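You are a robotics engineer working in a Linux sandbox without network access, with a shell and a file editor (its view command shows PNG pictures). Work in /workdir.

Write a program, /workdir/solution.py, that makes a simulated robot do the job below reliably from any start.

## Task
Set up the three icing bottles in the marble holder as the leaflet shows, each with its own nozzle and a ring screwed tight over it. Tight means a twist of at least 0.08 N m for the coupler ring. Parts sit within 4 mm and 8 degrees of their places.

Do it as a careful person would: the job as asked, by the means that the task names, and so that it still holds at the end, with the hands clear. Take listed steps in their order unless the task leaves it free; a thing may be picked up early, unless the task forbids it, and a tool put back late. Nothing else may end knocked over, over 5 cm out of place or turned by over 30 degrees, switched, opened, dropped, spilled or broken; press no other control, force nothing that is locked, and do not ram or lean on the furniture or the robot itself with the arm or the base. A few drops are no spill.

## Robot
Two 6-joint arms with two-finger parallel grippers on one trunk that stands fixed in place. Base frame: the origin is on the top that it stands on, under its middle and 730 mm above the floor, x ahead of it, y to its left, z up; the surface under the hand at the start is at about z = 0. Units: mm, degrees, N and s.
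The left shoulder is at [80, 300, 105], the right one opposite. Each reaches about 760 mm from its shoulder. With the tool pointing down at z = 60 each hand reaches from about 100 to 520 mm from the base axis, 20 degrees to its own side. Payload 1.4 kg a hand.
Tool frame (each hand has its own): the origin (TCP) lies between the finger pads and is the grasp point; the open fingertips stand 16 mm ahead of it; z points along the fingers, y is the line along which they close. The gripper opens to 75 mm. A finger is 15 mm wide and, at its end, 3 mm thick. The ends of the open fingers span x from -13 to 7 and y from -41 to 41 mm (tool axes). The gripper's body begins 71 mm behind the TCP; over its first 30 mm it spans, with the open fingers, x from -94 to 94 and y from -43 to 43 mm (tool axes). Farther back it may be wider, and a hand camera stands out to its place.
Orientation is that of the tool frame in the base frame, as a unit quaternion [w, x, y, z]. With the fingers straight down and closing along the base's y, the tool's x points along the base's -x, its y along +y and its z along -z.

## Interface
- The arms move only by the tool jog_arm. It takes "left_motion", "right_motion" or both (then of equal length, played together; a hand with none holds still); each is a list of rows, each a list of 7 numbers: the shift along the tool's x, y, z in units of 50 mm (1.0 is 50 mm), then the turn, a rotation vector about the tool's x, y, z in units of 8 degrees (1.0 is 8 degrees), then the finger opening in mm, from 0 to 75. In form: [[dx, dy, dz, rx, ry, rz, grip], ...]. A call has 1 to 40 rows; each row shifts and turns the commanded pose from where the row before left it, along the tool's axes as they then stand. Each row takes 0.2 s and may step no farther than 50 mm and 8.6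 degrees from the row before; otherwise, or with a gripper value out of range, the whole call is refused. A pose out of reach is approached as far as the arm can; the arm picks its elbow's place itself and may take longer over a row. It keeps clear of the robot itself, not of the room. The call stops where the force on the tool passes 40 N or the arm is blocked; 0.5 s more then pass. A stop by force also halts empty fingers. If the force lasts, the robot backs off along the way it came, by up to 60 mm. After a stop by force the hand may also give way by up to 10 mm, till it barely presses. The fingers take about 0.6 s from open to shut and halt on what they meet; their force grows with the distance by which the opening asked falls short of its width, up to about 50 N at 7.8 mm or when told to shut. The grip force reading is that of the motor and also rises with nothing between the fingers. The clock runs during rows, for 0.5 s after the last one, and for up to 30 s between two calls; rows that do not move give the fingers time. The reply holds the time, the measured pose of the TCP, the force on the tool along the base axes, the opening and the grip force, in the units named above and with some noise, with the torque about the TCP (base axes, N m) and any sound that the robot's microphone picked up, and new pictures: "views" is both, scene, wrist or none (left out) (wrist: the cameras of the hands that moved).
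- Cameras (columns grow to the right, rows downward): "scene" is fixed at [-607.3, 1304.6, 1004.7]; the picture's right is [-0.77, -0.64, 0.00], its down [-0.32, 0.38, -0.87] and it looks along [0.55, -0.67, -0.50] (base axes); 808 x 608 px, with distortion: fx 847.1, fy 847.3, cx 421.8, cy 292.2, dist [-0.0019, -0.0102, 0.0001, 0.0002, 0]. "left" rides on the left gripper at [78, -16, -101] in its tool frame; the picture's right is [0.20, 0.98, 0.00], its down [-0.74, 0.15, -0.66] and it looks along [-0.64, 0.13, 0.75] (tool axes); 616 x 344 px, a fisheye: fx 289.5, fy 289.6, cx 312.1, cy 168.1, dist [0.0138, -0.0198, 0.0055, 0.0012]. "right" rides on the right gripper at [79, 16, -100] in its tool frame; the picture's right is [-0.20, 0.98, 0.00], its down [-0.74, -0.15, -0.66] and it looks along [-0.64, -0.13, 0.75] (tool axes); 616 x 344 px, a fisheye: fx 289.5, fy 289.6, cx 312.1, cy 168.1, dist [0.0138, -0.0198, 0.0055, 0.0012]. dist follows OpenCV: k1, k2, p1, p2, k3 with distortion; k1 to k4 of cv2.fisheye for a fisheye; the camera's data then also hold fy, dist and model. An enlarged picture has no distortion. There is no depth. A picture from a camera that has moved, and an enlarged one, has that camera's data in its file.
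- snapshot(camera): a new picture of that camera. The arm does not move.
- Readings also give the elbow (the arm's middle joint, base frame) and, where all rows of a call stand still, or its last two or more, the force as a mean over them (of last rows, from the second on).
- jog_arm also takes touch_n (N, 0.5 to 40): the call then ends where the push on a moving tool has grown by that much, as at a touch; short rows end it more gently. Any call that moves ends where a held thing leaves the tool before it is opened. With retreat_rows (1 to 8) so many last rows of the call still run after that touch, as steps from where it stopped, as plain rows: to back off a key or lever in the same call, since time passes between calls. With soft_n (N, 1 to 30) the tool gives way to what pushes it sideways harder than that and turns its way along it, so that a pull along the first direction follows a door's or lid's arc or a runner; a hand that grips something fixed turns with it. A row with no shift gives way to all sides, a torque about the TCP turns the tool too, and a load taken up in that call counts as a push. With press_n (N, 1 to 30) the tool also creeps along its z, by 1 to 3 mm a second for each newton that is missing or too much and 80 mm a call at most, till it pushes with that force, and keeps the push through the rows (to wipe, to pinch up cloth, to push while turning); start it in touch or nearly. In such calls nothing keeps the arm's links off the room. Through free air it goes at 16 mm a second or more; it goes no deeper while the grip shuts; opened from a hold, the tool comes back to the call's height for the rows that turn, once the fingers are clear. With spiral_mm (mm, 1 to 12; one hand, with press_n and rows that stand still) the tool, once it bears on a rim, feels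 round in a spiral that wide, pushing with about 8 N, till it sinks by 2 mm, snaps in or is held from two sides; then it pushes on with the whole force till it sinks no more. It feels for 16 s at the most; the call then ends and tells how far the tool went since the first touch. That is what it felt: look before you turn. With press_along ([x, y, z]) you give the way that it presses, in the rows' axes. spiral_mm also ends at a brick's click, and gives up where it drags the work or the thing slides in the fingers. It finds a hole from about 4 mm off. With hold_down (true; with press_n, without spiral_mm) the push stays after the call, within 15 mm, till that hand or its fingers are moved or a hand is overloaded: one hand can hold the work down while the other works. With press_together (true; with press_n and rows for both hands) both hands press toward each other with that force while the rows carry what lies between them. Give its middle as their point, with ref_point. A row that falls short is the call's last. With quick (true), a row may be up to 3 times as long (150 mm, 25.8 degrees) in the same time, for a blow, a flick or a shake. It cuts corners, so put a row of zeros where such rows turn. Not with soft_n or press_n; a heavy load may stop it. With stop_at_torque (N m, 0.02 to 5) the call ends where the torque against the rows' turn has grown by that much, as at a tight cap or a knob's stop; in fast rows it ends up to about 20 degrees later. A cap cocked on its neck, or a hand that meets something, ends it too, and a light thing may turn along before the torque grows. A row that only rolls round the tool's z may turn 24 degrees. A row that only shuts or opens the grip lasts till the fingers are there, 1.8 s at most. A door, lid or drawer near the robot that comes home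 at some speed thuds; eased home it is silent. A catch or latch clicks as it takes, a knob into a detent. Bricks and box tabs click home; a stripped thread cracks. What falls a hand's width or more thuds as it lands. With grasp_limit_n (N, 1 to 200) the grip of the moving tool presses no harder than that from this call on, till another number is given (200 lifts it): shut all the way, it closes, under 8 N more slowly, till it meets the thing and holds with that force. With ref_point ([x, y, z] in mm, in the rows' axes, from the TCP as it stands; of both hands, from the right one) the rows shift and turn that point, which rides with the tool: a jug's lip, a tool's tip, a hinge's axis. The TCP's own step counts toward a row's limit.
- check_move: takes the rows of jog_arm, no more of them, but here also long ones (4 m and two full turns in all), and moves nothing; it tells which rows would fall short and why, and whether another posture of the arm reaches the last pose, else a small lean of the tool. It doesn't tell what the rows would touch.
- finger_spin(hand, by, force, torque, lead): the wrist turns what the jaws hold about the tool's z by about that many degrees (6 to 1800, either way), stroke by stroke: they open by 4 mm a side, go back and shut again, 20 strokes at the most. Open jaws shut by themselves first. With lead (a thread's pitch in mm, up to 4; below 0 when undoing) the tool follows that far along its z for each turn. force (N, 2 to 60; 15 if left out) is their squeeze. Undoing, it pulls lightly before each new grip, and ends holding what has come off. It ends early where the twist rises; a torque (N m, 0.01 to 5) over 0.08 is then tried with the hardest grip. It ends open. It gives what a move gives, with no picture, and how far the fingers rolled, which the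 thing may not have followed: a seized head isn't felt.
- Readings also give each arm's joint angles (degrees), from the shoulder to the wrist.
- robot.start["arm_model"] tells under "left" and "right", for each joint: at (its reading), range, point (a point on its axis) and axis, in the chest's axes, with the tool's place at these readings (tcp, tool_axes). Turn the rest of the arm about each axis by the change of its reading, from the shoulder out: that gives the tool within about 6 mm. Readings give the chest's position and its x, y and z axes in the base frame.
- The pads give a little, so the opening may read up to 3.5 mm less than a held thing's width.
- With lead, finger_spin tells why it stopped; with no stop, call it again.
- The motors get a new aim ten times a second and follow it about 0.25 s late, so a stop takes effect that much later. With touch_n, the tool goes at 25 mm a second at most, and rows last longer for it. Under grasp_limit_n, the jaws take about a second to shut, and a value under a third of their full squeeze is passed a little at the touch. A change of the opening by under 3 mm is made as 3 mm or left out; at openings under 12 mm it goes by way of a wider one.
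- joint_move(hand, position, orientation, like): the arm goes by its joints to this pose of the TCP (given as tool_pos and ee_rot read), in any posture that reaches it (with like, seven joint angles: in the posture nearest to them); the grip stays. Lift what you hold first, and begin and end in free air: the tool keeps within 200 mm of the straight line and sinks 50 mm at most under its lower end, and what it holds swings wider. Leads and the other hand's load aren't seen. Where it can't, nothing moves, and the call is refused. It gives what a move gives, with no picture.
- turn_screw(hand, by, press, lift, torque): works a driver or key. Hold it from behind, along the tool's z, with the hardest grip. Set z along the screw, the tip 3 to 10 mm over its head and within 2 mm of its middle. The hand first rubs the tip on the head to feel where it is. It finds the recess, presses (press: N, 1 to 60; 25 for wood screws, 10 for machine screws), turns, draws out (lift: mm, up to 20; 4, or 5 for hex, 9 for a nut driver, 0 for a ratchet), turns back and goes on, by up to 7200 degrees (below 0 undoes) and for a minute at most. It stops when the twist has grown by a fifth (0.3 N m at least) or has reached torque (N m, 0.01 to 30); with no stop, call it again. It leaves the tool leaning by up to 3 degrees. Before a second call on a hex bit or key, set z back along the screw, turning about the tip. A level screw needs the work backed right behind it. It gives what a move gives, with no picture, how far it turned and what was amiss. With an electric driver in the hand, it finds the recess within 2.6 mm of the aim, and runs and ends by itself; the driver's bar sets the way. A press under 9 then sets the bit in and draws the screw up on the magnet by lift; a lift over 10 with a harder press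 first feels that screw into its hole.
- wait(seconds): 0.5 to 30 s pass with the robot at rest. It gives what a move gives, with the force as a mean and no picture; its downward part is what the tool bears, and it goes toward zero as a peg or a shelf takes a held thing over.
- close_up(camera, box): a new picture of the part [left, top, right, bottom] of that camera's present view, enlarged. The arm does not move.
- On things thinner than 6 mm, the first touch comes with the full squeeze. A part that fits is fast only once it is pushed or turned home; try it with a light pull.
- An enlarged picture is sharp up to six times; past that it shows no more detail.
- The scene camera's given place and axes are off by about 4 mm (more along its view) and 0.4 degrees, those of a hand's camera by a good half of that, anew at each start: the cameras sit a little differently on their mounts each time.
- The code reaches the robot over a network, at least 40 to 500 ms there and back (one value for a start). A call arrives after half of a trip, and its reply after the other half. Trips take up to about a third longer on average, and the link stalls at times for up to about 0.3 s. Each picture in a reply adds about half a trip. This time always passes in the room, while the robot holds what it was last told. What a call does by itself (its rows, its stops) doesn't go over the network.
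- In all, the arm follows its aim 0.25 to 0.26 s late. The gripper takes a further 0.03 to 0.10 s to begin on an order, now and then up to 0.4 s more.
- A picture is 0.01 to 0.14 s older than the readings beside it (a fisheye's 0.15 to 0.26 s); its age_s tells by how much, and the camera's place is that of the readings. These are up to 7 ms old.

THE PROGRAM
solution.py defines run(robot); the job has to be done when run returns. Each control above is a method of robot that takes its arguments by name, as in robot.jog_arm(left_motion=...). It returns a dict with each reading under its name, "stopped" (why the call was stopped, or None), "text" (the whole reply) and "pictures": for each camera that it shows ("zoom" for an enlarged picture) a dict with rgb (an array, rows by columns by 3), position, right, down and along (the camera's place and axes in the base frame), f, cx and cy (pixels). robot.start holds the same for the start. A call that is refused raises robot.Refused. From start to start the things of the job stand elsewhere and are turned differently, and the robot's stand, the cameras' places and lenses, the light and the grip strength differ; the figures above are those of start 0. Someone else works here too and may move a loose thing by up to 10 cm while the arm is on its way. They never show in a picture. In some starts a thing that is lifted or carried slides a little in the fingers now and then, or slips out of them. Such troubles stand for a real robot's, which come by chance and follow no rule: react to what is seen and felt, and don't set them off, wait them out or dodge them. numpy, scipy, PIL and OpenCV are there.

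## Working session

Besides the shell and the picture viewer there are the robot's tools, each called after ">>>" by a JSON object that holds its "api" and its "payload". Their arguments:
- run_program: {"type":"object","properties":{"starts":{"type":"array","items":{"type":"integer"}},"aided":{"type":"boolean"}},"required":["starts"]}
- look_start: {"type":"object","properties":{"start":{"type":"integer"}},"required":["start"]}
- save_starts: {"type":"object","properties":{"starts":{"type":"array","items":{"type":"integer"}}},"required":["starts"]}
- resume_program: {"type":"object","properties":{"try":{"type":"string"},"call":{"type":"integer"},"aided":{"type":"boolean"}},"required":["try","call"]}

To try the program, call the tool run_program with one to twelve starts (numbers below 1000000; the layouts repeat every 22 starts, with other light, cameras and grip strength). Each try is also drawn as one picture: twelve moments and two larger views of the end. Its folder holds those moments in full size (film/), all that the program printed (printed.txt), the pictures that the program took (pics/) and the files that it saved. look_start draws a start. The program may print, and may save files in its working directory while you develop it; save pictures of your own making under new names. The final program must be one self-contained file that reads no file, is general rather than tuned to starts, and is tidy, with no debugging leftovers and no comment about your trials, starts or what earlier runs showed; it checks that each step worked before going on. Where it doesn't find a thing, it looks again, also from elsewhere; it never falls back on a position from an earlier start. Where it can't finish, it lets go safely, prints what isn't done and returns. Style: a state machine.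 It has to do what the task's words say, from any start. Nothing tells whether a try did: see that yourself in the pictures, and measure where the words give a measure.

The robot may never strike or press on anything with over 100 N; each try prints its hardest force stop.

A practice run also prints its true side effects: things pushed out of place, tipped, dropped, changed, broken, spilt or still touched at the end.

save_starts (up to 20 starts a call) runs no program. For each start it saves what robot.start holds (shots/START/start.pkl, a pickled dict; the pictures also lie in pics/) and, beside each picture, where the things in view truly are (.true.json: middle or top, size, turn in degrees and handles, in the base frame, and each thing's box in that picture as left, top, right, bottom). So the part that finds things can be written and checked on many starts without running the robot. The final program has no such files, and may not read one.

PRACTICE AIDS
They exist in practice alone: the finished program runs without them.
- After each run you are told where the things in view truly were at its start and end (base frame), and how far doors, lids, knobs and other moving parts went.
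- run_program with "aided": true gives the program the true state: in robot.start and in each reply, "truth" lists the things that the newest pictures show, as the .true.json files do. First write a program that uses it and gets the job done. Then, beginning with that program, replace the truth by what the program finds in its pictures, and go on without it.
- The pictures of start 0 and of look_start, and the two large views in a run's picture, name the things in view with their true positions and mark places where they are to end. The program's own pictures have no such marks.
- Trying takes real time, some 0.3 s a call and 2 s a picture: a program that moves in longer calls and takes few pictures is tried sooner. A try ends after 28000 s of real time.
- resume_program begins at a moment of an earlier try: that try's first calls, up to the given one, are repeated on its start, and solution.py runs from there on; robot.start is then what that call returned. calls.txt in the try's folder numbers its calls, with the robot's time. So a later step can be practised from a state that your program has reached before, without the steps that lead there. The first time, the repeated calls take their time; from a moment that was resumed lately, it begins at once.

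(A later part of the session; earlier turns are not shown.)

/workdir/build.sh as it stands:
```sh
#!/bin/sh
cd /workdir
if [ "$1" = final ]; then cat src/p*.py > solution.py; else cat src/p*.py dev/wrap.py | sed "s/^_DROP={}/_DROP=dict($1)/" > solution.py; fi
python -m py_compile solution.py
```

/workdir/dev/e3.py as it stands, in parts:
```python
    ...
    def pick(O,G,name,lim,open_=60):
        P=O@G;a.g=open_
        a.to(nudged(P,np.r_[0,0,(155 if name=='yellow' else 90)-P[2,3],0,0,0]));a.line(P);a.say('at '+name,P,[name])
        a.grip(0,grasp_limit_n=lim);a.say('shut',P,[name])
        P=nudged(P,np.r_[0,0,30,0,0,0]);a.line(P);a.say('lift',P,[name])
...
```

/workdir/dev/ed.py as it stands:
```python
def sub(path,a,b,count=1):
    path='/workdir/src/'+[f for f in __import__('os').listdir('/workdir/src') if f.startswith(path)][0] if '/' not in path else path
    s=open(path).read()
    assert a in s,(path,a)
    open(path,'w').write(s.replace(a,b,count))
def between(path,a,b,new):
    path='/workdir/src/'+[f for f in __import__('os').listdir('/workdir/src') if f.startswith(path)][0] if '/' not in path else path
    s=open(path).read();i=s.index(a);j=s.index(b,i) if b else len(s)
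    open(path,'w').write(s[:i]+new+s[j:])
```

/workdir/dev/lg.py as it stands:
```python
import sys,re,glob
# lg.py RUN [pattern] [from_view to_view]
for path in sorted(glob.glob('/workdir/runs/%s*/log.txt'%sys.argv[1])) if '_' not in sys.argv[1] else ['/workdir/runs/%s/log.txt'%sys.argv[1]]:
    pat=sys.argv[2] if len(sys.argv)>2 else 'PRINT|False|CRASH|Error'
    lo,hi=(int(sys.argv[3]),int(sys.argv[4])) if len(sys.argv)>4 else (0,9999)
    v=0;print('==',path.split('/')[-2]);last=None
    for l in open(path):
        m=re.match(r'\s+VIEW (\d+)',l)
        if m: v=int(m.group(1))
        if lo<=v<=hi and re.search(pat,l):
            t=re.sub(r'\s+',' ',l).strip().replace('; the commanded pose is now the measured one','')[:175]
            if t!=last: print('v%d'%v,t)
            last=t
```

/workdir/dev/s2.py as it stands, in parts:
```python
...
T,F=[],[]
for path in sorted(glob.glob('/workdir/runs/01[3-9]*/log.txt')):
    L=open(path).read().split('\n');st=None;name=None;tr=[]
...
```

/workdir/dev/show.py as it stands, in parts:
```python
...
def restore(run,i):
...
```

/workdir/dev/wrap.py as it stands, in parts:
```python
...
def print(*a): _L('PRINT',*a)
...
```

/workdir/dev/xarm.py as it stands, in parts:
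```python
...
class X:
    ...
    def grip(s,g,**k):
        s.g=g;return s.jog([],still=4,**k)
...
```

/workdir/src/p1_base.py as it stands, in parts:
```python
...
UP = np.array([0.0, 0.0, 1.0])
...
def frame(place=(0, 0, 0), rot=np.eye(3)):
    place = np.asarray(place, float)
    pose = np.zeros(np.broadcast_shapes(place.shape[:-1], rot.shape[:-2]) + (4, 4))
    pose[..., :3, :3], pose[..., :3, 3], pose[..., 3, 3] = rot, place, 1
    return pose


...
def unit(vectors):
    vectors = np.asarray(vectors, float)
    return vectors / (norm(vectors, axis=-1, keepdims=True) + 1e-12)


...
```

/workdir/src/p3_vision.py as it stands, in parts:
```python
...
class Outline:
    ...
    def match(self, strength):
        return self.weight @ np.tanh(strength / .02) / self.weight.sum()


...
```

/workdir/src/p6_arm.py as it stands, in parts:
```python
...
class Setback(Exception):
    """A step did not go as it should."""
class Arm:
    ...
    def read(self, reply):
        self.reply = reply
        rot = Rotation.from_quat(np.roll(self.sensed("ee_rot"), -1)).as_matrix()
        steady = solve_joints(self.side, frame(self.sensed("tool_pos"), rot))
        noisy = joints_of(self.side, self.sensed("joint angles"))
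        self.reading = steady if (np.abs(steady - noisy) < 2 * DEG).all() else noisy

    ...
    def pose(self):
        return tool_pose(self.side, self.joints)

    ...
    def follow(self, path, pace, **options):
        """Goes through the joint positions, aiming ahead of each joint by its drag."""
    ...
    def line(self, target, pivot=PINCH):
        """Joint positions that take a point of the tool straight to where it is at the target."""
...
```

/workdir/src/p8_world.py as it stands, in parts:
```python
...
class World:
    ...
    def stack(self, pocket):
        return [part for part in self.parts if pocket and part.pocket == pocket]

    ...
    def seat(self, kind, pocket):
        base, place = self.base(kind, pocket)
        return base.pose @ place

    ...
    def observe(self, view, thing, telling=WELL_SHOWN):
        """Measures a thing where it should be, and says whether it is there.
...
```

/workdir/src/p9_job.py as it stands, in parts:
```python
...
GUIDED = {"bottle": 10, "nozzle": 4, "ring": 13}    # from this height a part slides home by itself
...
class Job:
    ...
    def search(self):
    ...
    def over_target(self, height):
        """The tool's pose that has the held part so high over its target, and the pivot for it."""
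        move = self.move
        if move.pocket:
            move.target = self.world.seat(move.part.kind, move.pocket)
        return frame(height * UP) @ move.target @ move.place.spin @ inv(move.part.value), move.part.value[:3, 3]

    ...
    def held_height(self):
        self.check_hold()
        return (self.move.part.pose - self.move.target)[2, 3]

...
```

>>> {"api": "run_program", "payload": {"starts": [15,21,34,4,5,6], "aided": true}}

```text
start 15: the program ran to its end; ended at 1162 s after 516 calls; force stops 0; side effects: none; picture: runs/018_start15/film.png
truly, at the start (base frame, mm): marble bottle holder middle [566.0, -25.0, 19.0], turned 7.0 degrees; pink icing bottle middle [627.0, 218.0, 56.0], turned 120.0 degrees; silver star nozzle middle [92.0, 63.0, 21.0], turned 127.0 degrees; yellow icing bottle middle [764.0, 201.0, 56.0], turned 30.0 degrees; black round nozzle middle [330.0, 127.0, 21.0], turned -8.0 degrees; green icing bottle middle [759.0, 17.0, 56.0], turned -122.0 degrees; gold fluted nozzle middle [214.0, 77.0, 21.0], turned -139.0 degrees; coupler ring middle [510.0, 277.0, 9.0], turned 7.0 degrees; coupler ring middle [375.0, -72.0, 9.0], turned 12.0 degrees; coupler ring middle [393.0, 92.0, 9.0], turned -4.0 degrees; leaflet middle [628.0, -276.0, 133.0], turned -160.0 degrees
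truly, at the end (base frame, mm): marble bottle holder middle [566.0, -25.0, 19.0], turned 7.0 degrees; pink icing bottle middle [476.0, -33.0, 66.0], turned 4.0 degrees; silver star nozzle middle [477.0, -33.0, 133.0], turned 30.0 degrees; yellow icing bottle middle [566.0, -21.0, 66.0], turned 4.0 degrees; black round nozzle middle [566.0, -21.0, 133.0], turned -55.0 degrees; green icing bottle middle [655.0, -10.0, 66.0], turned -176.0 degrees; gold fluted nozzle middle [655.0, -10.0, 133.0], turned 180.0 degrees; coupler ring middle [476.0, -33.0, 109.0], turned -25.0 degrees; coupler ring middle [655.0, -10.0, 109.0], turned 5.0 degrees; coupler ring middle [566.0, -21.0, 109.0], turned -41.0 degrees
tight 3 setbacks 0

start 21: the program ran to its end; ended at 1317 s after 539 calls; force stops 0; side effects: none; picture: runs/018_start21/film.png
truly, at the start (base frame, mm): marble bottle holder middle [412.0, -24.0, 19.0], turned -179.0 degrees; pink icing bottle middle [657.0, -99.0, 56.0], turned -100.0 degrees; silver star nozzle middle [293.0, 124.0, 21.0], turned 156.0 degrees; yellow icing bottle middle [783.0, -98.0, 56.0], turned 81.0 degrees; black round nozzle middle [382.0, 127.0, 21.0], turned 22.0 degrees; green icing bottle middle [492.0, -155.0, 56.0], turned -78.0 degrees; gold fluted nozzle middle [224.0, -130.0, 21.0], turned -153.0 degrees; coupler ring middle [177.0, 159.0, 9.0], turned 108.0 degrees; coupler ring middle [316.0, -160.0, 9.0], turned 7.0 degrees; coupler ring middle [68.0, -159.0, 9.0], turned 169.0 degrees; leaflet middle [529.0, -326.0, 133.0], turned -172.0 degrees
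truly, at the end (base frame, mm): marble bottle holder middle [412.0, -24.0, 19.0], turned -179.0 degrees; pink icing bottle middle [502.0, -26.0, 66.0], turned -92.0 degrees; silver star nozzle middle [502.0, -26.0, 133.0], turned 123.0 degrees; yellow icing bottle middle [412.0, -28.0, 66.0], turned 178.0 degrees; black round nozzle middle [412.0, -28.0, 133.0], turned -6.0 degrees; green icing bottle middle [322.0, -30.0, 66.0], turned -92.0 degrees; gold fluted nozzle middle [322.0, -30.0, 133.0], turned -137.0 degrees; coupler ring middle [502.0, -26.0, 109.0], turned 59.0 degrees; coupler ring middle [412.0, -28.0, 109.0], turned 30.0 degrees; coupler ring middle [322.0, -30.0, 109.0], turned -136.0 degrees; leaflet middle [529.0, -326.0, 133.0], turned -172.0 degrees
tight 3 setbacks 0

start 34: the program ran to its end; ended at 1199 s after 423 calls; force stops 0; side effects: none; picture: runs/018_start34/film.png
truly, at the start (base frame, mm): marble bottle holder middle [335.0, 163.0, 19.0], turned 7.0 degrees; pink icing bottle middle [400.0, 421.0, 56.0], turned 1.0 degrees; silver star nozzle middle [463.0, 58.0, 21.0], turned 42.0 degrees; yellow icing bottle middle [126.0, 501.0, 56.0], turned 43.0 degrees; black round nozzle middle [413.0, -119.0, 21.0], turned -17.0 degrees; green icing bottle middle [440.0, 323.0, 56.0], turned -149.0 degrees; gold fluted nozzle middle [465.0, -106.0, 21.0], turned -167.0 degrees; coupler ring middle [468.0, -189.0, 9.0], turned 87.0 degrees; coupler ring middle [384.0, 42.0, 9.0], turned -112.0 degrees; coupler ring middle [155.0, -111.0, 9.0], turned 24.0 degrees; leaflet middle [660.0, 210.0, 133.0], turned -89.0 degrees
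truly, at the end (base frame, mm): marble bottle holder middle [335.0, 163.0, 19.0], turned 7.0 degrees; pink icing bottle middle [245.0, 156.0, 66.0], turned 4.0 degrees; silver star nozzle middle [245.0, 156.0, 133.0], turned -73.0 degrees; yellow icing bottle middle [334.0, 167.0, 66.0], turned 4.0 degrees; black round nozzle middle [334.0, 167.0, 133.0], turned -13.0 degrees; green icing bottle middle [423.0, 179.0, 66.0], turned -176.0 degrees; gold fluted nozzle middle [424.0, 179.0, 133.0], turned 131.0 degrees; coupler ring middle [245.0, 156.0, 109.0], turned 13.0 degrees; coupler ring middle [424.0, 179.0, 109.0], turned -10.0 degrees; coupler ring middle [334.0, 167.0, 109.0], turned 164.0 degrees
tight 3 setbacks 0

start 4: the program ran to its end; ended at 894 s after 397 calls; force stops 0; side effects: none; picture: runs/018_start4/film.png
truly, at the start (base frame, mm): marble bottle holder middle [381.0, 84.0, 19.0], turned -42.0 degrees; pink icing bottle middle [646.0, 405.0, 56.0], turned 148.0 degrees; silver star nozzle middle [410.0, -65.0, 21.0], turned 36.0 degrees; yellow icing bottle middle [704.0, 217.0, 56.0], turned -84.0 degrees; black round nozzle middle [442.0, 230.0, 21.0], turned 47.0 degrees; green icing bottle middle [610.0, 310.0, 56.0], turned -151.0 degrees; gold fluted nozzle middle [313.0, -81.0, 21.0], turned 2.0 degrees; coupler ring middle [486.0, 167.0, 9.0], turned 106.0 degrees; coupler ring middle [147.0, -200.0, 9.0], turned -38.0 degrees; coupler ring middle [251.0, 78.0, 9.0], turned -13.0 degrees; leaflet middle [630.0, -102.0, 133.0], turned -122.0 degrees
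truly, at the end (base frame, mm): marble bottle holder middle [381.0, 84.0, 19.0], turned -42.0 degrees; pink icing bottle middle [316.0, 147.0, 66.0], turned 135.0 degrees; silver star nozzle middle [316.0, 147.0, 133.0], turned 62.0 degrees; yellow icing bottle middle [383.0, 87.0, 66.0], turned -135.0 degrees; black round nozzle middle [383.0, 87.0, 133.0], turned 20.0 degrees; green icing bottle middle [450.0, 27.0, 66.0], turned 135.0 degrees; gold fluted nozzle middle [450.0, 27.0, 133.0], turned 50.0 degrees; coupler ring middle [450.0, 27.0, 109.0], turned 104.0 degrees; coupler ring middle [383.0, 87.0, 109.0], turned -30.0 degrees; coupler ring middle [316.0, 147.0, 109.0], turned 58.0 degrees
tight 3 setbacks 0

start 5: the program ran to its end; ended at 867 s after 355 calls; force stops 0; side effects: none; picture: runs/018_start5/film.png
truly, at the start (base frame, mm): marble bottle holder middle [310.0, 210.0, 19.0], turned 158.0 degrees; pink icing bottle middle [279.0, 363.0, 56.0], turned -111.0 degrees; silver star nozzle middle [383.0, -265.0, 21.0], turned -4.0 degrees; yellow icing bottle middle [488.0, 417.0, 56.0], turned -160.0 degrees; black round nozzle middle [515.0, -99.0, 21.0], turned 165.0 degrees; green icing bottle middle [256.0, 532.0, 56.0], turned 137.0 degrees; gold fluted nozzle middle [420.0, 40.0, 21.0], turned 155.0 degrees; coupler ring middle [407.0, -154.0, 9.0], turned 162.0 degrees; coupler ring middle [448.0, -24.0, 9.0], turned -89.0 degrees; coupler ring middle [248.0, 60.0, 9.0], turned -41.0 degrees; leaflet middle [723.0, 3.0, 133.0], turned -77.0 degrees
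truly, at the end (base frame, mm): marble bottle holder middle [310.0, 210.0, 19.0], turned 158.0 degrees; pink icing bottle middle [392.0, 172.0, 66.0], turned -116.0 degrees; silver star nozzle middle [392.0, 172.0, 133.0], turned 5.0 degrees; yellow icing bottle middle [309.0, 207.0, 66.0], turned 154.0 degrees; black round nozzle middle [309.0, 207.0, 133.0], turned 176.0 degrees; green icing bottle middle [226.0, 241.0, 66.0], turned 64.0 degrees; gold fluted nozzle middle [226.0, 241.0, 133.0], turned 163.0 degrees; coupler ring middle [226.0, 241.0, 109.0], turned -161.0 degrees; coupler ring middle [309.0, 207.0, 109.0], turned -71.0 degrees; coupler ring middle [392.0, 172.0, 109.0], turned 71.0 degrees
tight 3 setbacks 0

start 6: the program ran to its end; ended at 942 s after 393 calls; force stops 0; side effects: none; picture: runs/018_start6/film.png
truly, at the start (base frame, mm): marble bottle holder middle [360.0, 174.0, 19.0], turned 71.0 degrees; pink icing bottle middle [422.0, 494.0, 56.0], turned -145.0 degrees; silver star nozzle middle [426.0, -131.0, 21.0], turned -148.0 degrees; yellow icing bottle middle [380.0, 397.0, 56.0], turned 157.0 degrees; black round nozzle middle [483.0, 102.0, 21.0], turned -41.0 degrees; green icing bottle middle [558.0, 351.0, 56.0], turned -57.0 degrees; gold fluted nozzle middle [339.0, -242.0, 21.0], turned -177.0 degrees; coupler ring middle [360.0, -42.0, 9.0], turned -3.0 degrees; coupler ring middle [456.0, -195.0, 9.0], turned -36.0 degrees; coupler ring middle [304.0, -86.0, 9.0], turned -164.0 degrees; leaflet middle [741.0, 81.0, 133.0], turned -93.0 degrees
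truly, at the end (base frame, mm): marble bottle holder middle [360.0, 174.0, 19.0], turned 71.0 degrees; pink icing bottle middle [326.0, 90.0, 66.0], turned 157.0 degrees; silver star nozzle middle [326.0, 90.0, 133.0], turned -123.0 degrees; yellow icing bottle middle [356.0, 175.0, 66.0], turned 157.0 degrees; black round nozzle middle [356.0, 175.0, 133.0], turned -3.0 degrees; green icing bottle middle [386.0, 260.0, 66.0], turned -113.0 degrees; gold fluted nozzle middle [386.0, 260.0, 133.0], turned -153.0 degrees; coupler ring middle [326.0, 90.0, 109.0], turned 7.0 degrees; coupler ring middle [356.0, 175.0, 109.0], turned 7.0 degrees; coupler ring middle [386.0, 260.0, 109.0], turned 108.0 degrees
tight 3 setbacks 0
```

```bash
cd /workdir/dev; python lg.py 018 | cut -c1-130; sed -i 's/01\[3-9\]\*/'"'+sys.argv[1]+'"'*/' s2.py; python s2.py 018; python - <<'E'
import numpy as np,glob
D=np.vstack([np.loadtxt(f) for f in glob.glob('/workdir/runs/018*/tau.txt')])
for j in range(6):
    x,y=D[:,1+j],D[:,7+j];k=np.polyfit(x,y,1);print(j,k.round(2),np.corrcoef(x,y)[0,1].round(2),x.std().round(4),y.std().round(3))
E
```

```text
== 018_start15
v63 PRINT turned 745.0650714426773 2 6.10514327980394
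v72 PRINT turned 734.5188727583933 2 6.386553024913454
v81 PRINT turned 732.7546337273852 2 6.5
== 018_start21
v10 OBS gold nozzle T False m0.78 s1.00 p0.36 z1.3 d297 [ 5.1 0.7 -0.1] y0 lean 0/0
v20 PRINT Setback in carry: the right arm was stopped: stopped in row 12 (right hand): the held thing left the tool
v40 PRINT Setback in carry: the right arm was stopped: stopped in row 10 (right hand): the held thing left the tool
v84 PRINT turned 736.6848217452513 2 6.5
v93 PRINT turned 745.0177597667663 2 5.862685562139944
v102 PRINT Setback in verify: the ring does not sit in its place
v113 PRINT turned 732.8545047051742 2 5.695988439753933
== 018_start34
v73 PRINT turned 1006.7427659980466 2 6.407451526339514
v82 PRINT turned 1002.4784857231758 2 6.5
v90 PRINT Setback in verify: the ring does not sit in its place
v100 PRINT turned 861.3330440525312 2 5.83838218777386
== 018_start4
v12 OBS pink bottle T False m0.75 s0.64 p0.15 z1.0 d807 [14.1 -8.7 0. ] y-2 lean 0/0
v15 OBS pink bottle T False m0.40 s0.76 p0.77 z6.1 d243 [ 12.2 -13.3 0. ] y-2 lean 0/0
v39 OBS gold nozzle T False m0.05 s1.00 p0.00 z0.1 d187 [18.5 50.1 -0.1] y0 lean 0/0
v39 PRINT Setback in approach: the gold nozzle is not where it was
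v40 OBS gold nozzle T False m0.05 s1.00 p0.00 z0.1 d297 [18. 49.8 -0.1] y0 lean 0/0
v70 PRINT turned 736.3821501637486 2 6.026089052694772
v79 PRINT turned 732.4008666632485 2 5.854375828208049
v88 PRINT turned 728.9281980775256 2 5.78001639535151
== 018_start5
v5 OBS silver nozzle T False m0.44 s0.67 p1.00 z1.9 d1447 [ 50.4 486.7 0. ] y0 lean 0/0
v32 PRINT Setback in grasp: the left arm was stopped: stopped in row 6 (left hand): the held thing left the tool
v64 PRINT turned 1002.6383492217512 2 6.330473320557289
v73 PRINT turned 730.6468408674657 2 5.461238526446152
v82 PRINT turned 731.2155944639393 2 5.637154858581496
== 018_start6
v10 OBS pink bottle T False m0.53 s0.75 p0.00 z3.9 d885 [20.9 5.9 -0. ] y1 lean 0/0
v10 OBS yellow bottle T False m0.47 s1.00 p0.35 z3.3 d783 [21.5 4.3 -0. ] y1 lean 0/0
v65 PRINT turned 726.0977102117881 2 5.1097779000353825
v74 PRINT turned 863.0340164068162 2 5.72630848157857
v76 PRINT Setback in grasp: the right arm was stopped: stopped in row 6 (right hand): the held thing left the tool
v87 PRINT turned 736.5243480664724 2 5.543810049729274
018_start15 green bottle left tilt 3:143 3:138 3:149 1:149 5:137 38:134 6:115 release
018_start15 yellow bottle left til 3:142 3:143 1:143 5:135 40:130 6:112 40:112 release
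018_start15 ring left tilt 49 w36  4:177 1:178 5:157 5:144 5:133 4:133 40:131 release
018_start21 yellow bottle left til 3:107 3:107 3:111 1:109 5:92 5:78 40:79 release
018_start21 ring right tilt 30 w36 3:179 1:179 4:173 39:170 6:148 5:134 3:130 release
018_start21 ring left tilt 30 w36  3:180 1:180 5:163 6:143 4:133 4:133 40:133 release
018_start21 ring right tilt 20 w36 3:184 1:184 5:168 6:147 4:136 4:134 40:130 release
018_start34 ring left tilt 20 w36  4:180 1:180 5:164 6:143 4:133 4:131 40:131 release
018_start34 ring left tilt 20 w36  3:177 1:177 5:161 6:141 4:130 4:130 40:130 release
018_start34 ring right tilt 30 w36 3:180 1:180 5:162 6:141 4:133 4:132 40:132 release
018_start34 ring left tilt 20 w36  4:180 1:180 5:162 6:142 4:132 4:132 40:131 release
018_start4 pink bottle left tilt  3:94 1:94 3:96 1:96 5:85 40:80 6:62 release
018_start5 ring left tilt 20 w36  3:179 1:179 5:162 6:141 4:132 4:130 40:130 release
018_start6 silver nozzle right ti 3:158 3:159 1:159 4:156 1:156 6:142 39:142 release
018_start6 ring left tilt 20 w36  4:182 1:182 5:164 6:144 4:134 4:134 40:134 release
018_start6 ring right tilt 38 w36 3:196 1:196 10:180 39:175 6:157 4:145 4:140 release
true ('bottle', False, False) 21 [0.78 0.82 0.91 0.97 1.  ]
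true ('bottle', True, False) 2 [0.92 0.92 0.92 0.93 0.93]
true ('holder', False, False) 6 [0.84 0.9  0.96 0.98 0.98]
true ('leaflet', False, False) 1 [0.69 0.69 0.69 0.69 0.69]
true ('nozzle', False, False) 13 [0.98 0.98 1.   1.   1.  ]
true ('ring', False, False) 19 [0.91 0.92 0.97 1.   1.  ]
true ('silver', False, False) 6 [0.77 0.77 0.78 0.94 0.96]
false ('bottle', False, False) 1 [0.94 0.94 0.94 0.94 0.94]
false ('silver', False, False) 2 [0.7  0.71 0.74 0.76 0.77]
0 [-0.59 -0.01] -0.01 0.0039 0.239
1 [-11.68   0.04] -0.24 0.0075 0.359
2 [-4.98  0.09] -0.14 0.0109 0.396
3 [-3.35  0.03] -0.12 0.0093 0.269
4 [-1.86 -0.01] -0.08 0.0048 0.106
5 [-3.31 -0.01] -0.37 0.0059 0.052
```

```bash
cd /workdir/dev; cat > s3.py <<'E'
import re,glob,sys,pickle,numpy as np
np.set_printoptions(precision=1,suppress=True)
for path in sorted(glob.glob('/workdir/runs/%s*/log.txt'%sys.argv[1])):
    L=open(path).read().split('\n');st=None;name='';tr=[];want=0
    for l in L:
        m=re.match(r'STATE (\w+) call \d+ cpu \d+ ?(.*)',l)
        if m:
            st=m.group(1)
            if st=='carry': name=m.group(2);tr=[];tgt=np.array([float(x) for x in re.search(r'\[(.*)\]',name).group(1).split()])
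            if st=='verify' and name.startswith('ring'): want=1
        m=re.match(r'\s+#\d+ \d+s \w (\d+)rows \[.*?, .*?, (.*?)\] F \[.*?, .*?, (.*?)\]',l)
        if m and st=='insert': tr.append((int(m.group(1)),float(m.group(2)),float(m.group(3))))
        m=re.match(r'\s+VIEW (\d+)',l)
        if m and want:
            want=0;T=pickle.load(open(path.replace('log.txt','views/%03d.pkl'%int(m.group(1))),'rb'))['truth']
            near=lambda k:min([t for t in T if k in t['name']],key=lambda t:np.linalg.norm((t['centre']-tgt)[:2]),default=None)
            r,n=near('ring'),near('nozzle');z0=[z for k,z,f in tr if k==1][-1]-54
            print(path.split('/')[-2][4:],'v'+m.group(1),name[5:19],' '.join('%d:%.1f(%.0f)'%(k,z-z0,f) for k,z,f in tr[-3:]),'| ring',np.array(r['centre'])-n['centre']+(0,0,17.5),r.get('tilt'),'noz',n['centre'][2],n.get('tilt'))
        if 'PRINT turned' in l: print('      ',l[6:16])
E
python s3.py 018
```

```text
start15 v59 left tilt 49 w 5:9.3(0) 4:9.2(0) 40:7.3(-0) | ring [ 0.   0.  -0.5] 0 noz 133.0 0
       turned 745
start15 v69 right tilt 44  6:14.2(0) 4:-0.9(-2) 3:-1.0(2) | ring [ 0.   0.  -0.5] 0 noz 133.0 0
       turned 734
start15 v78 left tilt 38 w 6:15.2(0) 4:2.3(0) 3:-0.3(0) | ring [ 0.   1.  -0.5] 0 noz 133.0 0
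       turned 732
start21 v81 right tilt 30  6:23.8(-0) 5:9.2(-1) 3:5.6(-1) | ring [ 0.   0.  -0.5] 0 noz 133.0 0
       turned 736
start21 v90 right tilt 20  5:14.0(-0) 4:3.6(1) 3:-0.8(2) | ring [ 0.   0.  -0.5] 0 noz 133.0 0
       turned 745
start21 v100 left tilt 30 w 4:6.7(1) 4:6.6(4) 40:6.5(4) | ring [0.  0.  3.5] 8 noz 133.0 0
start21 v110 right tilt 20  4:5.6(1) 4:3.9(0) 40:0.1(1) | ring [ 0.   1.  -0.5] 0 noz 133.0 0
       turned 732
start34 v70 left tilt 20 w 4:7.8(-0) 4:5.8(4) 40:5.6(4) | ring [0.  0.  3.5] 7 noz 133.0 0
       turned 100
start34 v79 left tilt 20 w 4:7.2(-1) 4:6.8(5) 40:6.4(2) | ring [0.  0.  3.5] 8 noz 133.0 0
       turned 100
start34 v88 right tilt 30  4:6.9(2) 4:6.6(3) 40:6.6(1) | ring [0.  0.  3.5] 9 noz 133.0 0
start34 v97 left tilt 20 w 4:6.3(0) 4:5.6(3) 40:4.6(4) | ring [0.  0.  3.5] 8 noz 133.0 0
       turned 861
start4 v67 left tilt 30 w 5:11.5(2) 4:-1.4(-1) 3:-1.9(1) | ring [ 1.   1.  -0.5] 0 noz 133.0 0
       turned 736
start4 v76 left tilt 20 w 6:16.8(-0) 4:5.9(1) 4:0.4(-0) | ring [ 0.   0.  -0.5] 0 noz 133.0 0
       turned 732
start4 v85 left tilt 10 w 6:19.2(0) 5:5.4(1) 4:-0.3(-0) | ring [ 1.   0.  -0.5] 0 noz 133.0 0
       turned 728
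start5 v61 left tilt 20 w 4:7.3(0) 4:5.8(5) 40:5.9(4) | ring [0.  0.  3.5] 8 noz 133.0 0
       turned 100
start5 v70 left tilt 20 w 6:16.9(1) 4:5.6(0) 4:0.8(0) | ring [-1.   0.  -0.5] 0 noz 133.0 0
       turned 730
start5 v79 left tilt 30 w 6:16.3(-0) 4:6.9(-0) 4:0.2(2) | ring [ 0.   0.  -0.5] 0 noz 133.0 0
       turned 731
start6 v62 left tilt 20 w 6:18.5(0) 5:6.6(0) 4:0.9(-1) | ring [ 0.   0.  -0.5] 0 noz 133.0 0
       turned 726
start6 v71 left tilt 20 w 4:5.8(1) 4:5.2(4) 40:5.0(3) | ring [0.  0.  3.5] 7 noz 133.0 0
       turned 863
start6 v84 right tilt 38  6:15.2(-2) 4:3.4(-2) 4:-1.8(-0) | ring [ 0.   0.  -0.5] 0 noz 133.0 0
       turned 736
```

```bash
cd /workdir/dev; cat show.py | head -40; cat > s4.py <<'E'
import re,glob,sys,pickle,numpy as np
from show import *
np.set_printoptions(precision=1,suppress=True)
A=[]
for path in sorted(glob.glob('/workdir/runs/%s*/log.txt'%sys.argv[1])):
    run=path.split('/')[-2]
    L=open(path).read().split('\n');st=None;name='';want=0
    for l in L:
        m=re.match(r'STATE (\w+) call \d+ cpu \d+ ?(.*)',l)
        if m:
            st=m.group(1)
            if st=='carry': name=m.group(2);tr=[]
            if st=='verify' and name.startswith('ring'): want=1
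        m=re.match(r'\s+#\d+ \d+s \w (\d+)rows \[(.*?)\]',l)
        if m and st=='insert': tr.append((int(m.group(1)),np.array(eval(m.group(2)))))
        m=re.match(r'\s+VIEW (\d+)',l)
        if m and want:
            want=0;v=int(m.group(1));w,view,d=restore(run,v-1)[:3]
            ring=[p for p in w.parts if isinstance(p.carrier,S.Arm)][0];arm=ring.carrier;pocket=name.split('->')[1].split()[0]
            for t in [ring,w.holder]+w.stack(pocket): w.observe(view,t)
            noz=w.stack(pocket)[1];T=d['truth']
            near=lambda k,p:min([t for t in T if k in t['name']],key=lambda t:np.linalg.norm((t['centre']-p)))
            y=S.unit(arm.pose[:3,1]*(1,1,0));x=np.cross(S.UP,y);R=np.array([x,y,S.UP])
            e=R@((np.array(near('ring',ring.middle)['centre'])-near('nozzle',noz.middle)['centre'])-(ring.middle-noz.middle))
            i=max(i for i,(k,p) in enumerate(tr) if k==1);j=min(range(i,len(tr)),key=lambda j:abs(tr[j][1][2]-tr[i][1][2]+47))
            track=R@(ring.pose[:3,3]+tr[j][1]-tr[i][1]-w.seat('ring',pocket)[:3,3]);nz=R@(noz.pose-w.seat('nozzle',pocket))[:3,3]
            w2,view2,d2=restore(run,v)[:3];r2=w2.parts[w.parts.index(ring)];w2.observe(view2,r2);T=d2['truth'];tl=near('ring',r2.middle).get('tilt')
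            print(run[4:],v,name[5:18],'true-est',e[:2],'track',track[:2],'noz',nz[:2],'held lean',(R@ring.pose[:3,2])[:2]*57,'| after',tl,(R@r2.pose[:3,2])[:2]*57);A.append(e)
print(np.mean(A,0),np.std(A,0))
E
OMP_NUM_THREADS=1 python s4.py '01[78]' 2>&1 | tail -40
```

```text
from load import *
def restore(run,i):
    d=pickle.load(open(f'/workdir/runs/{run}/views/{i:03d}.pkl','rb'))
    w=World(Fake(start(0)));A={a.name:a for a in w.arms+w.things}
    n=min(len(d['spread']),len(w.belief.spread));w.belief.spread[:n,:n]=d['spread'][:n,:n]
    for u,v in zip(w.belief.unknowns,d['values']): u.value=v
    for t,(f,p,c,fa) in zip(w.things,d['things']): t.trust,t.pocket,t.carrier,t.fallen=f,p,A.get(c),fa
    for a,(q,g) in zip(w.arms,d['arms']): a.reading=q;a.reply=dict(a.reply);a.reply[a.name+'_finger_gap']=g
    p=d['pic'];p['rgb']=cv2.imdecode(p['rgb'],1)
    v=w.locate(View(w.scene if d['cam']=='scene' else A[d['cam']].camera,p,d['lens'],d['scale']))
    return w,v,d
def picture(run,i,plain=False,k=1):
    w,v,d=restore(run,i)
    if not plain:
        for t in w.things:
            if t.found: w.observe(v,t)
    im=draw(v,[] if plain else [(t.shape,t.pose,w.others(t),(255,0,0)) for t in w.things if t.found],k)
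    cv2.putText(im,f"{i} {d['state']}",(4,16),0,.55,(255,255,0),2);return im
if __name__=='__main__':
    a=sys.argv[1:];plain='-p' in a;a=[x for x in a if x!='-p'];ims=[]
    for x in a:
        if '_' in x: run=x
        else: ims.append(picture(run,int(x),plain,2 if len(a)==2 else 1))
    if len(ims)==1: montage(ims,1,'a.png')
    else: montage(ims,2 if len(ims)<7 else 3,'a.png',(616,344) if len(ims)<7 else (462,258))
Traceback (most recent call last):
  File "/workdir/dev/s4.py", line 19, in <module>
    ring=[p for p in w.parts if isinstance(p.carrier,S.Arm)][0];arm=ring.carrier;pocket=name.split('->')[1].split()[0]
                                                     ^
NameError: name 'S' is not defined
```

```bash
cd /workdir/dev; sed -i 's/S\.//g' s4.py; OMP_NUM_THREADS=1 python s4.py '01[78]' 2>&1 | tail -40
```

```text
start15 65 left tilt 49  true-est [-0.3 -0.4] track [-0.9 -0.8] noz [0.2 0.5] held lean [13.3  4.1] | after 9 [5.6 2. ]
start15 75 right tilt 44 true-est [-2.3  0.2] track [-0.2 -0.1] noz [-0.  -0.2] held lean [ 0.8 -0.1] | after 8 [-7.6  1.3]
start21 58 right tilt 30 true-est [ 0.  -0.3] track [ 0.5 -0. ] noz [ 0.1 -0. ] held lean [0.9 0.1] | after 0 [ 0.4 -0.1]
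start21 67 left tilt 30  true-est [-0.6  0.2] track [-1.2  0.9] noz [0.3 0.4] held lean [ 0.  -0.1] | after 8 [-5.2 -0.5]
start21 76 left tilt 30  true-est [-0.4  0.3] track [1.2 1.1] noz [ 0.2 -0.1] held lean [-0.1 -0.2] | after 9 [-3.4  6.1]
start3 65 right tilt 20 true-est [-2.   0.3] track [-0.2  0.3] noz [-0.1  0.4] held lean [-0.4 -0.1] | after 0 [ 0.4 -0.1]
start3 74 left tilt 20  true-est [-1.3  0.1] track [ 0.9 -0.1] noz [0.4 0.7] held lean [0.2 0.1] | after 0 [-0.2  0.9]
start3 83 right tilt 30 true-est [-0.5 -0.7] track [-0.6 -0.9] noz [-0.1 -0.4] held lean [ 1.1 -0.1] | after 0 [ 0.4 -0.8]
start15 59 left tilt 49  true-est [-0.9 -0.3] track [-2.4  0.1] noz [0.7 0.2] held lean [13.4 -6.3] | after 0 [ 0.1 -0.1]
start15 69 right tilt 44 true-est [-1.6 -0.3] track [0.9 0.4] noz [-0.  -0.1] held lean [ 0.3 -0. ] | after 0 [-0.8 -0.3]
start15 78 left tilt 38  true-est [-1.8 -0.3] track [ 1.8 -0.1] noz [-0.4 -0.2] held lean [ 0.  -0.4] | after 0 [-0.1  0.2]
start21 81 right tilt 30 true-est [-0.5  1. ] track [0.3 0.8] noz [ 0.3 -0.1] held lean [ 1.9 -0.3] | after 0 [ 0.9 -0.2]
start21 90 right tilt 20 true-est [1.9 0.9] track [-0.7 -0.1] noz [ 0.2 -0.3] held lean [-0.1 -0.4] | after 0 [ 0.4 -0.5]
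start21 100 left tilt 30  true-est [ 0.3 -0.4] track [-0.7 -0.2] noz [ 0.4 -0.1] held lean [-0.2 -0. ] | after 8 [-6.4  3.9]
start21 110 right tilt 20 true-est [0.6 0.7] track [0.3 0.2] noz [ 0.1 -0.5] held lean [-0.  0.] | after 0 [ 0.7 -0.2]
start34 70 left tilt 20  true-est [ 0.5 -0.3] track [ 0.4 -0.1] noz [0.4 0.1] held lean [0.1 0.2] | after 7 [-3.3  0.1]
start34 79 left tilt 20  true-est [0.1 0.1] track [-1.5 -0.6] noz [-0.5 -0.1] held lean [-0.1  0.2] | after 8 [-2.3 -6.1]
start34 88 right tilt 30 true-est [-1.1  0.6] track [-0.9 -0.1] noz [0.4 0.1] held lean [-0.2  0.3] | after 9 [-6.3 -3.9]
start34 97 left tilt 20  true-est [-1.5 -0.8] track [-0.5  0.8] noz [0.  0.2] held lean [0.2 0.5] | after 8 [-3.5  2.8]
start4 67 left tilt 30  true-est [-2.9  0. ] track [ 0.4 -0.4] noz [0.1 0.1] held lean [0.3 0.1] | after 0 [-0.8  0.2]
start4 76 left tilt 20  true-est [-0.5  0.4] track [-0.8  0.6] noz [ 0.4 -0.1] held lean [-0. -0.] | after 0 [ 1.2 -0.5]
start4 85 left tilt 10  true-est [ 0.7 -0.2] track [0.4 0.2] noz [ 0.4 -0.3] held lean [-0.1  0.2] | after 0 [ 0.7 -0.2]
start5 61 left tilt 20  true-est [-0.2  0.3] track [0.2 0.1] noz [0.  0.1] held lean [-0. -0.] | after 8 [-2.7 -2.4]
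start5 70 left tilt 20  true-est [-1.1  0.3] track [0.3 0.1] noz [0.4 0.4] held lean [-0.1  0.3] | after 0 [1.2 0.1]
start5 79 left tilt 30  true-est [-1.4  0.2] track [ 0.1 -0.8] noz [-0.2  0. ] held lean [-0.3  0. ] | after 0 [-0.4  0.2]
start6 62 left tilt 20  true-est [ 0.2 -0.6] track [-0.5 -0. ] noz [-0.5  0.2] held lean [ 0.1 -0.1] | after 0 [0.5 0.7]
start6 71 left tilt 20  true-est [0.5 0.1] track [-0.6 -0. ] noz [-0.1 -0.3] held lean [ 0.3 -0.2] | after 7 [ 5.5 -0.1]
start6 84 right tilt 38 true-est [-0.9  0.1] track [-2.2  0.8] noz [-0.1 -0.2] held lean [-0.8 -0.4] | after 0 [-1.1 -0.4]
[-0.6  0.  -0.6] [1.  0.4 1. ]
```

```bash
cd /workdir/dev; cat > e1.py <<'E'
from ed import *
between('p9','''        guided = GUIDED''','''    def held_height''','''        for height in heights:
            self.lower(height, ASIDE if move.pocket else ())
            if self.held_height() > max(height + 5, GUIDED[move.part.kind] if move.pocket else first):
                raise Setback(f"the {move.part.name} does not go down")
        return self.release

    def lower(self, height, retries):
        """Lowers the held part; where it catches on a rim, lifts it and tries a little aside."""
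        arm = self.move.place.arm

        def joints(level, shift=0 * UP):
            pose, pivot = self.over_target(level)
            return arm.line(frame(shift) @ pose, pivot)[-1]

        arm.follow(arm.line(*self.over_target(height - 1.5)), 6)
        for along, across in retries:
            caught, closing = self.held_height(), arm.pose[:3, 1]
            if caught < height + 2.5:
                break
            shift = (along * np.cross(UP, closing) + across * closing) * self.move.pick.grip.width / 36
            arm.follow([joints(caught + 4), joints(caught + 4, shift), joints(height - 2, shift),
                        joints(height - 2, -shift), joints(height - 2)], 3)

''')
between('p9','# A part that catches on a rim','TIGHT_TORQUE =','''# Shifts along and across the pads at which a part that has caught on a rim is tried again.
ASIDE = ((1.2, 0), (-1.2, 0), (2.2, 0), (.5, 1.2), (.5, -1.2), (-2.2, 0), (1.8, 1), (1.8, -1))
''')
between('/workdir/dev/wrap.py','def _tau','def _view','')
E
python e1.py; cd ..; ./build.sh
```

```text
(no output)
```

>>> {"api": "run_program", "payload": {"starts": [8,10,12,13,14,16], "aided": true}}

```text
start 8: the program ran to its end; ended at 500 s after 228 calls; force stops 0; side effects: none; picture: runs/019_start8/film.png
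truly, at the start (base frame, mm): marble bottle holder middle [496.0, 223.0, 19.0], turned -164.0 degrees; pink icing bottle middle [418.0, 522.0, 56.0], turned 54.0 degrees; silver star nozzle middle [474.0, -76.0, 21.0], turned -23.0 degrees; yellow icing bottle middle [622.0, 481.0, 56.0], turned -36.0 degrees; black round nozzle middle [509.0, -261.0, 21.0], turned 47.0 degrees; green icing bottle middle [292.0, 386.0, 56.0], turned -152.0 degrees; gold fluted nozzle middle [375.0, -182.0, 21.0], turned -150.0 degrees; coupler ring middle [371.0, 86.0, 9.0], turned 132.0 degrees; coupler ring middle [485.0, 98.0, 9.0], turned 39.0 degrees; coupler ring middle [448.0, -140.0, 9.0], turned 43.0 degrees
truly, at the end (base frame, mm): marble bottle holder middle [496.0, 223.0, 19.0], turned -164.0 degrees; silver star nozzle middle [584.0, 245.0, 133.0], turned 22.0 degrees; black round nozzle middle [498.0, 221.0, 133.0], turned -142.0 degrees; gold fluted nozzle middle [378.0, -187.0, 21.0], turned -154.0 degrees; coupler ring middle [371.0, 86.0, 9.0], turned 132.0 degrees; coupler ring middle [492.0, 98.0, 9.0], turned 38.0 degrees; coupler ring middle [448.0, -140.0, 9.0], turned 43.0 degrees
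tight 0 setbacks 8

start 10: the program ran to its end; ended at 918 s after 419 calls; force stops 0; side effects: none; picture: runs/019_start10/film.png
truly, at the start (base frame, mm): marble bottle holder middle [456.0, -180.0, 19.0], turned 49.0 degrees; pink icing bottle middle [739.0, -38.0, 56.0], turned 123.0 degrees; silver star nozzle middle [256.0, -16.0, 21.0], turned -28.0 degrees; yellow icing bottle middle [720.0, -322.0, 56.0], turned -112.0 degrees; black round nozzle middle [156.0, -45.0, 21.0], turned -99.0 degrees; green icing bottle middle [506.0, 16.0, 56.0], turned 113.0 degrees; gold fluted nozzle middle [238.0, -234.0, 21.0], turned -131.0 degrees; coupler ring middle [164.0, -110.0, 9.0], turned 42.0 degrees; coupler ring middle [359.0, 12.0, 9.0], turned -49.0 degrees; coupler ring middle [-2.0, -117.0, 9.0], turned 143.0 degrees; leaflet middle [400.0, -451.0, 133.0], turned 177.0 degrees
truly, at the end (base frame, mm): marble bottle holder middle [456.0, -180.0, 19.0], turned 49.0 degrees; pink icing bottle middle [395.0, -245.0, 66.0], turned 136.0 degrees; silver star nozzle middle [395.0, -245.0, 133.0], turned -63.0 degrees; yellow icing bottle middle [453.0, -177.0, 66.0], turned -44.0 degrees; black round nozzle middle [453.0, -177.0, 133.0], turned -165.0 degrees; green icing bottle middle [512.0, -109.0, 66.0], turned 136.0 degrees; gold fluted nozzle middle [512.0, -108.0, 133.0], turned -106.0 degrees; coupler ring middle [453.0, -177.0, 109.0], turned 5.0 degrees; coupler ring middle [512.0, -109.0, 109.0], turned -75.0 degrees; coupler ring middle [395.0, -245.0, 109.0], turned 63.0 degrees; leaflet middle [400.0, -451.0, 133.0], turned 177.0 degrees
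tight 3 setbacks 0

start 12: the program ran to its end; ended at 1117 s after 474 calls; force stops 0; side effects: none; picture: runs/019_start12/film.png
truly, at the start (base frame, mm): marble bottle holder middle [335.0, 163.0, 19.0], turned 7.0 degrees; pink icing bottle middle [400.0, 421.0, 56.0], turned 1.0 degrees; silver star nozzle middle [463.0, 58.0, 21.0], turned 42.0 degrees; yellow icing bottle middle [126.0, 501.0, 56.0], turned 43.0 degrees; black round nozzle middle [413.0, -119.0, 21.0], turned -17.0 degrees; green icing bottle middle [440.0, 323.0, 56.0], turned -149.0 degrees; gold fluted nozzle middle [465.0, -106.0, 21.0], turned -167.0 degrees; coupler ring middle [468.0, -189.0, 9.0], turned 87.0 degrees; coupler ring middle [384.0, 42.0, 9.0], turned -112.0 degrees; coupler ring middle [155.0, -111.0, 9.0], turned 24.0 degrees; leaflet middle [660.0, 210.0, 133.0], turned -89.0 degrees
truly, at the end (base frame, mm): marble bottle holder middle [335.0, 163.0, 19.0], turned 7.0 degrees; pink icing bottle middle [245.0, 156.0, 66.0], turned 94.0 degrees; silver star nozzle middle [245.0, 156.0, 133.0], turned 19.0 degrees; yellow icing bottle middle [334.0, 167.0, 66.0], turned -175.0 degrees; black round nozzle middle [334.0, 167.0, 133.0], turned 12.0 degrees; green icing bottle middle [423.0, 179.0, 66.0], turned -176.0 degrees; gold fluted nozzle middle [423.0, 179.0, 133.0], turned -175.0 degrees; coupler ring middle [245.0, 156.0, 109.0], turned 139.0 degrees; coupler ring middle [423.0, 179.0, 109.0], turned -101.0 degrees; coupler ring middle [334.0, 167.0, 109.0], turned 84.0 degrees
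tight 3 setbacks 0

start 13: the program ran to its end; ended at 952 s after 431 calls; force stops 0; side effects: none; picture: runs/019_start13/film.png
truly, at the start (base frame, mm): marble bottle holder middle [483.0, -17.0, 19.0], turned -145.0 degrees; pink icing bottle middle [629.0, 173.0, 56.0], turned -57.0 degrees; silver star nozzle middle [197.0, -57.0, 21.0], turned -167.0 degrees; yellow icing bottle middle [544.0, 395.0, 56.0], turned -110.0 degrees; black round nozzle middle [271.0, -47.0, 21.0], turned 46.0 degrees; green icing bottle middle [463.0, 168.0, 56.0], turned 117.0 degrees; gold fluted nozzle middle [446.0, 95.0, 21.0], turned -67.0 degrees; coupler ring middle [138.0, -29.0, 9.0], turned -21.0 degrees; coupler ring middle [150.0, -145.0, 9.0], turned 179.0 degrees; coupler ring middle [351.0, 199.0, 9.0], turned 51.0 degrees; leaflet middle [661.0, -141.0, 133.0], turned -139.0 degrees
truly, at the end (base frame, mm): marble bottle holder middle [483.0, -17.0, 19.0], turned -145.0 degrees; pink icing bottle middle [559.0, 32.0, 66.0], turned -58.0 degrees; silver star nozzle middle [559.0, 32.0, 133.0], turned -143.0 degrees; yellow icing bottle middle [486.0, -20.0, 66.0], turned -148.0 degrees; black round nozzle middle [486.0, -19.0, 133.0], turned 19.0 degrees; green icing bottle middle [412.0, -72.0, 66.0], turned 32.0 degrees; gold fluted nozzle middle [412.0, -71.0, 133.0], turned -85.0 degrees; coupler ring middle [486.0, -20.0, 109.0], turned -72.0 degrees; coupler ring middle [412.0, -72.0, 109.0], turned -178.0 degrees; coupler ring middle [559.0, 32.0, 109.0], turned 34.0 degrees
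tight 3 setbacks 0

start 14: the program ran to its end; ended at 840 s after 377 calls; force stops 0; side effects: none; picture: runs/019_start14/film.png
truly, at the start (base frame, mm): marble bottle holder middle [351.0, 239.0, 19.0], turned 40.0 degrees; pink icing bottle middle [574.0, 475.0, 56.0], turned 162.0 degrees; silver star nozzle middle [107.0, 12.0, 21.0], turned 23.0 degrees; yellow icing bottle middle [421.0, 142.0, 56.0], turned -136.0 degrees; black round nozzle middle [313.0, -120.0, 21.0], turned 136.0 degrees; green icing bottle middle [701.0, 448.0, 56.0], turned 49.0 degrees; gold fluted nozzle middle [227.0, -29.0, 21.0], turned 163.0 degrees; coupler ring middle [185.0, 108.0, 9.0], turned 109.0 degrees; coupler ring middle [268.0, -196.0, 9.0], turned 145.0 degrees; coupler ring middle [456.0, 94.0, 9.0], turned 43.0 degrees; leaflet middle [594.0, -119.0, 133.0], turned -140.0 degrees
truly, at the end (base frame, mm): marble bottle holder middle [351.0, 239.0, 19.0], turned 40.0 degrees; pink icing bottle middle [280.0, 184.0, 66.0], turned 127.0 degrees; silver star nozzle middle [280.0, 184.0, 133.0], turned 140.0 degrees; yellow icing bottle middle [349.0, 242.0, 66.0], turned -143.0 degrees; black round nozzle middle [349.0, 243.0, 133.0], turned -168.0 degrees; green icing bottle middle [418.0, 301.0, 66.0], turned -53.0 degrees; gold fluted nozzle middle [417.0, 301.0, 133.0], turned -152.0 degrees; coupler ring middle [280.0, 184.0, 109.0], turned 157.0 degrees; coupler ring middle [349.0, 242.0, 109.0], turned -178.0 degrees; coupler ring middle [418.0, 301.0, 109.0], turned 66.0 degrees
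tight 3 setbacks 0

start 16: the program ran to its end; ended at 1207 s after 439 calls; force stops 0; side effects: none; picture: runs/019_start16/film.png
truly, at the start (base frame, mm): marble bottle holder middle [396.0, 218.0, 19.0], turned 178.0 degrees; pink icing bottle middle [330.0, 338.0, 56.0], turned -50.0 degrees; silver star nozzle middle [197.0, -131.0, 21.0], turned -175.0 degrees; yellow icing bottle middle [418.0, 330.0, 56.0], turned 169.0 degrees; black round nozzle middle [398.0, -230.0, 21.0], turned 91.0 degrees; green icing bottle middle [515.0, 398.0, 56.0], turned 68.0 degrees; gold fluted nozzle middle [494.0, 58.0, 21.0], turned -90.0 degrees; coupler ring middle [363.0, 69.0, 9.0], turned -176.0 degrees; coupler ring middle [222.0, -8.0, 9.0], turned 96.0 degrees; coupler ring middle [285.0, 48.0, 9.0], turned -27.0 degrees; leaflet middle [696.0, 208.0, 133.0], turned -91.0 degrees
truly, at the end (base frame, mm): marble bottle holder middle [396.0, 218.0, 19.0], turned 178.0 degrees; pink icing bottle middle [487.0, 210.0, 66.0], turned -92.0 degrees; silver star nozzle middle [271.0, -107.0, 10.0], turned -144.0 degrees; yellow icing bottle middle [397.0, 213.0, 66.0], turned 178.0 degrees; black round nozzle middle [397.0, 213.0, 133.0], turned 134.0 degrees; green icing bottle middle [306.0, 217.0, 66.0], turned 88.0 degrees; coupler ring middle [363.0, 69.0, 9.0], turned -176.0 degrees; coupler ring middle [222.0, -8.0, 9.0], turned 96.0 degrees; coupler ring middle [285.0, 48.0, 9.0], turned -27.0 degrees
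tight 0 setbacks 8
```

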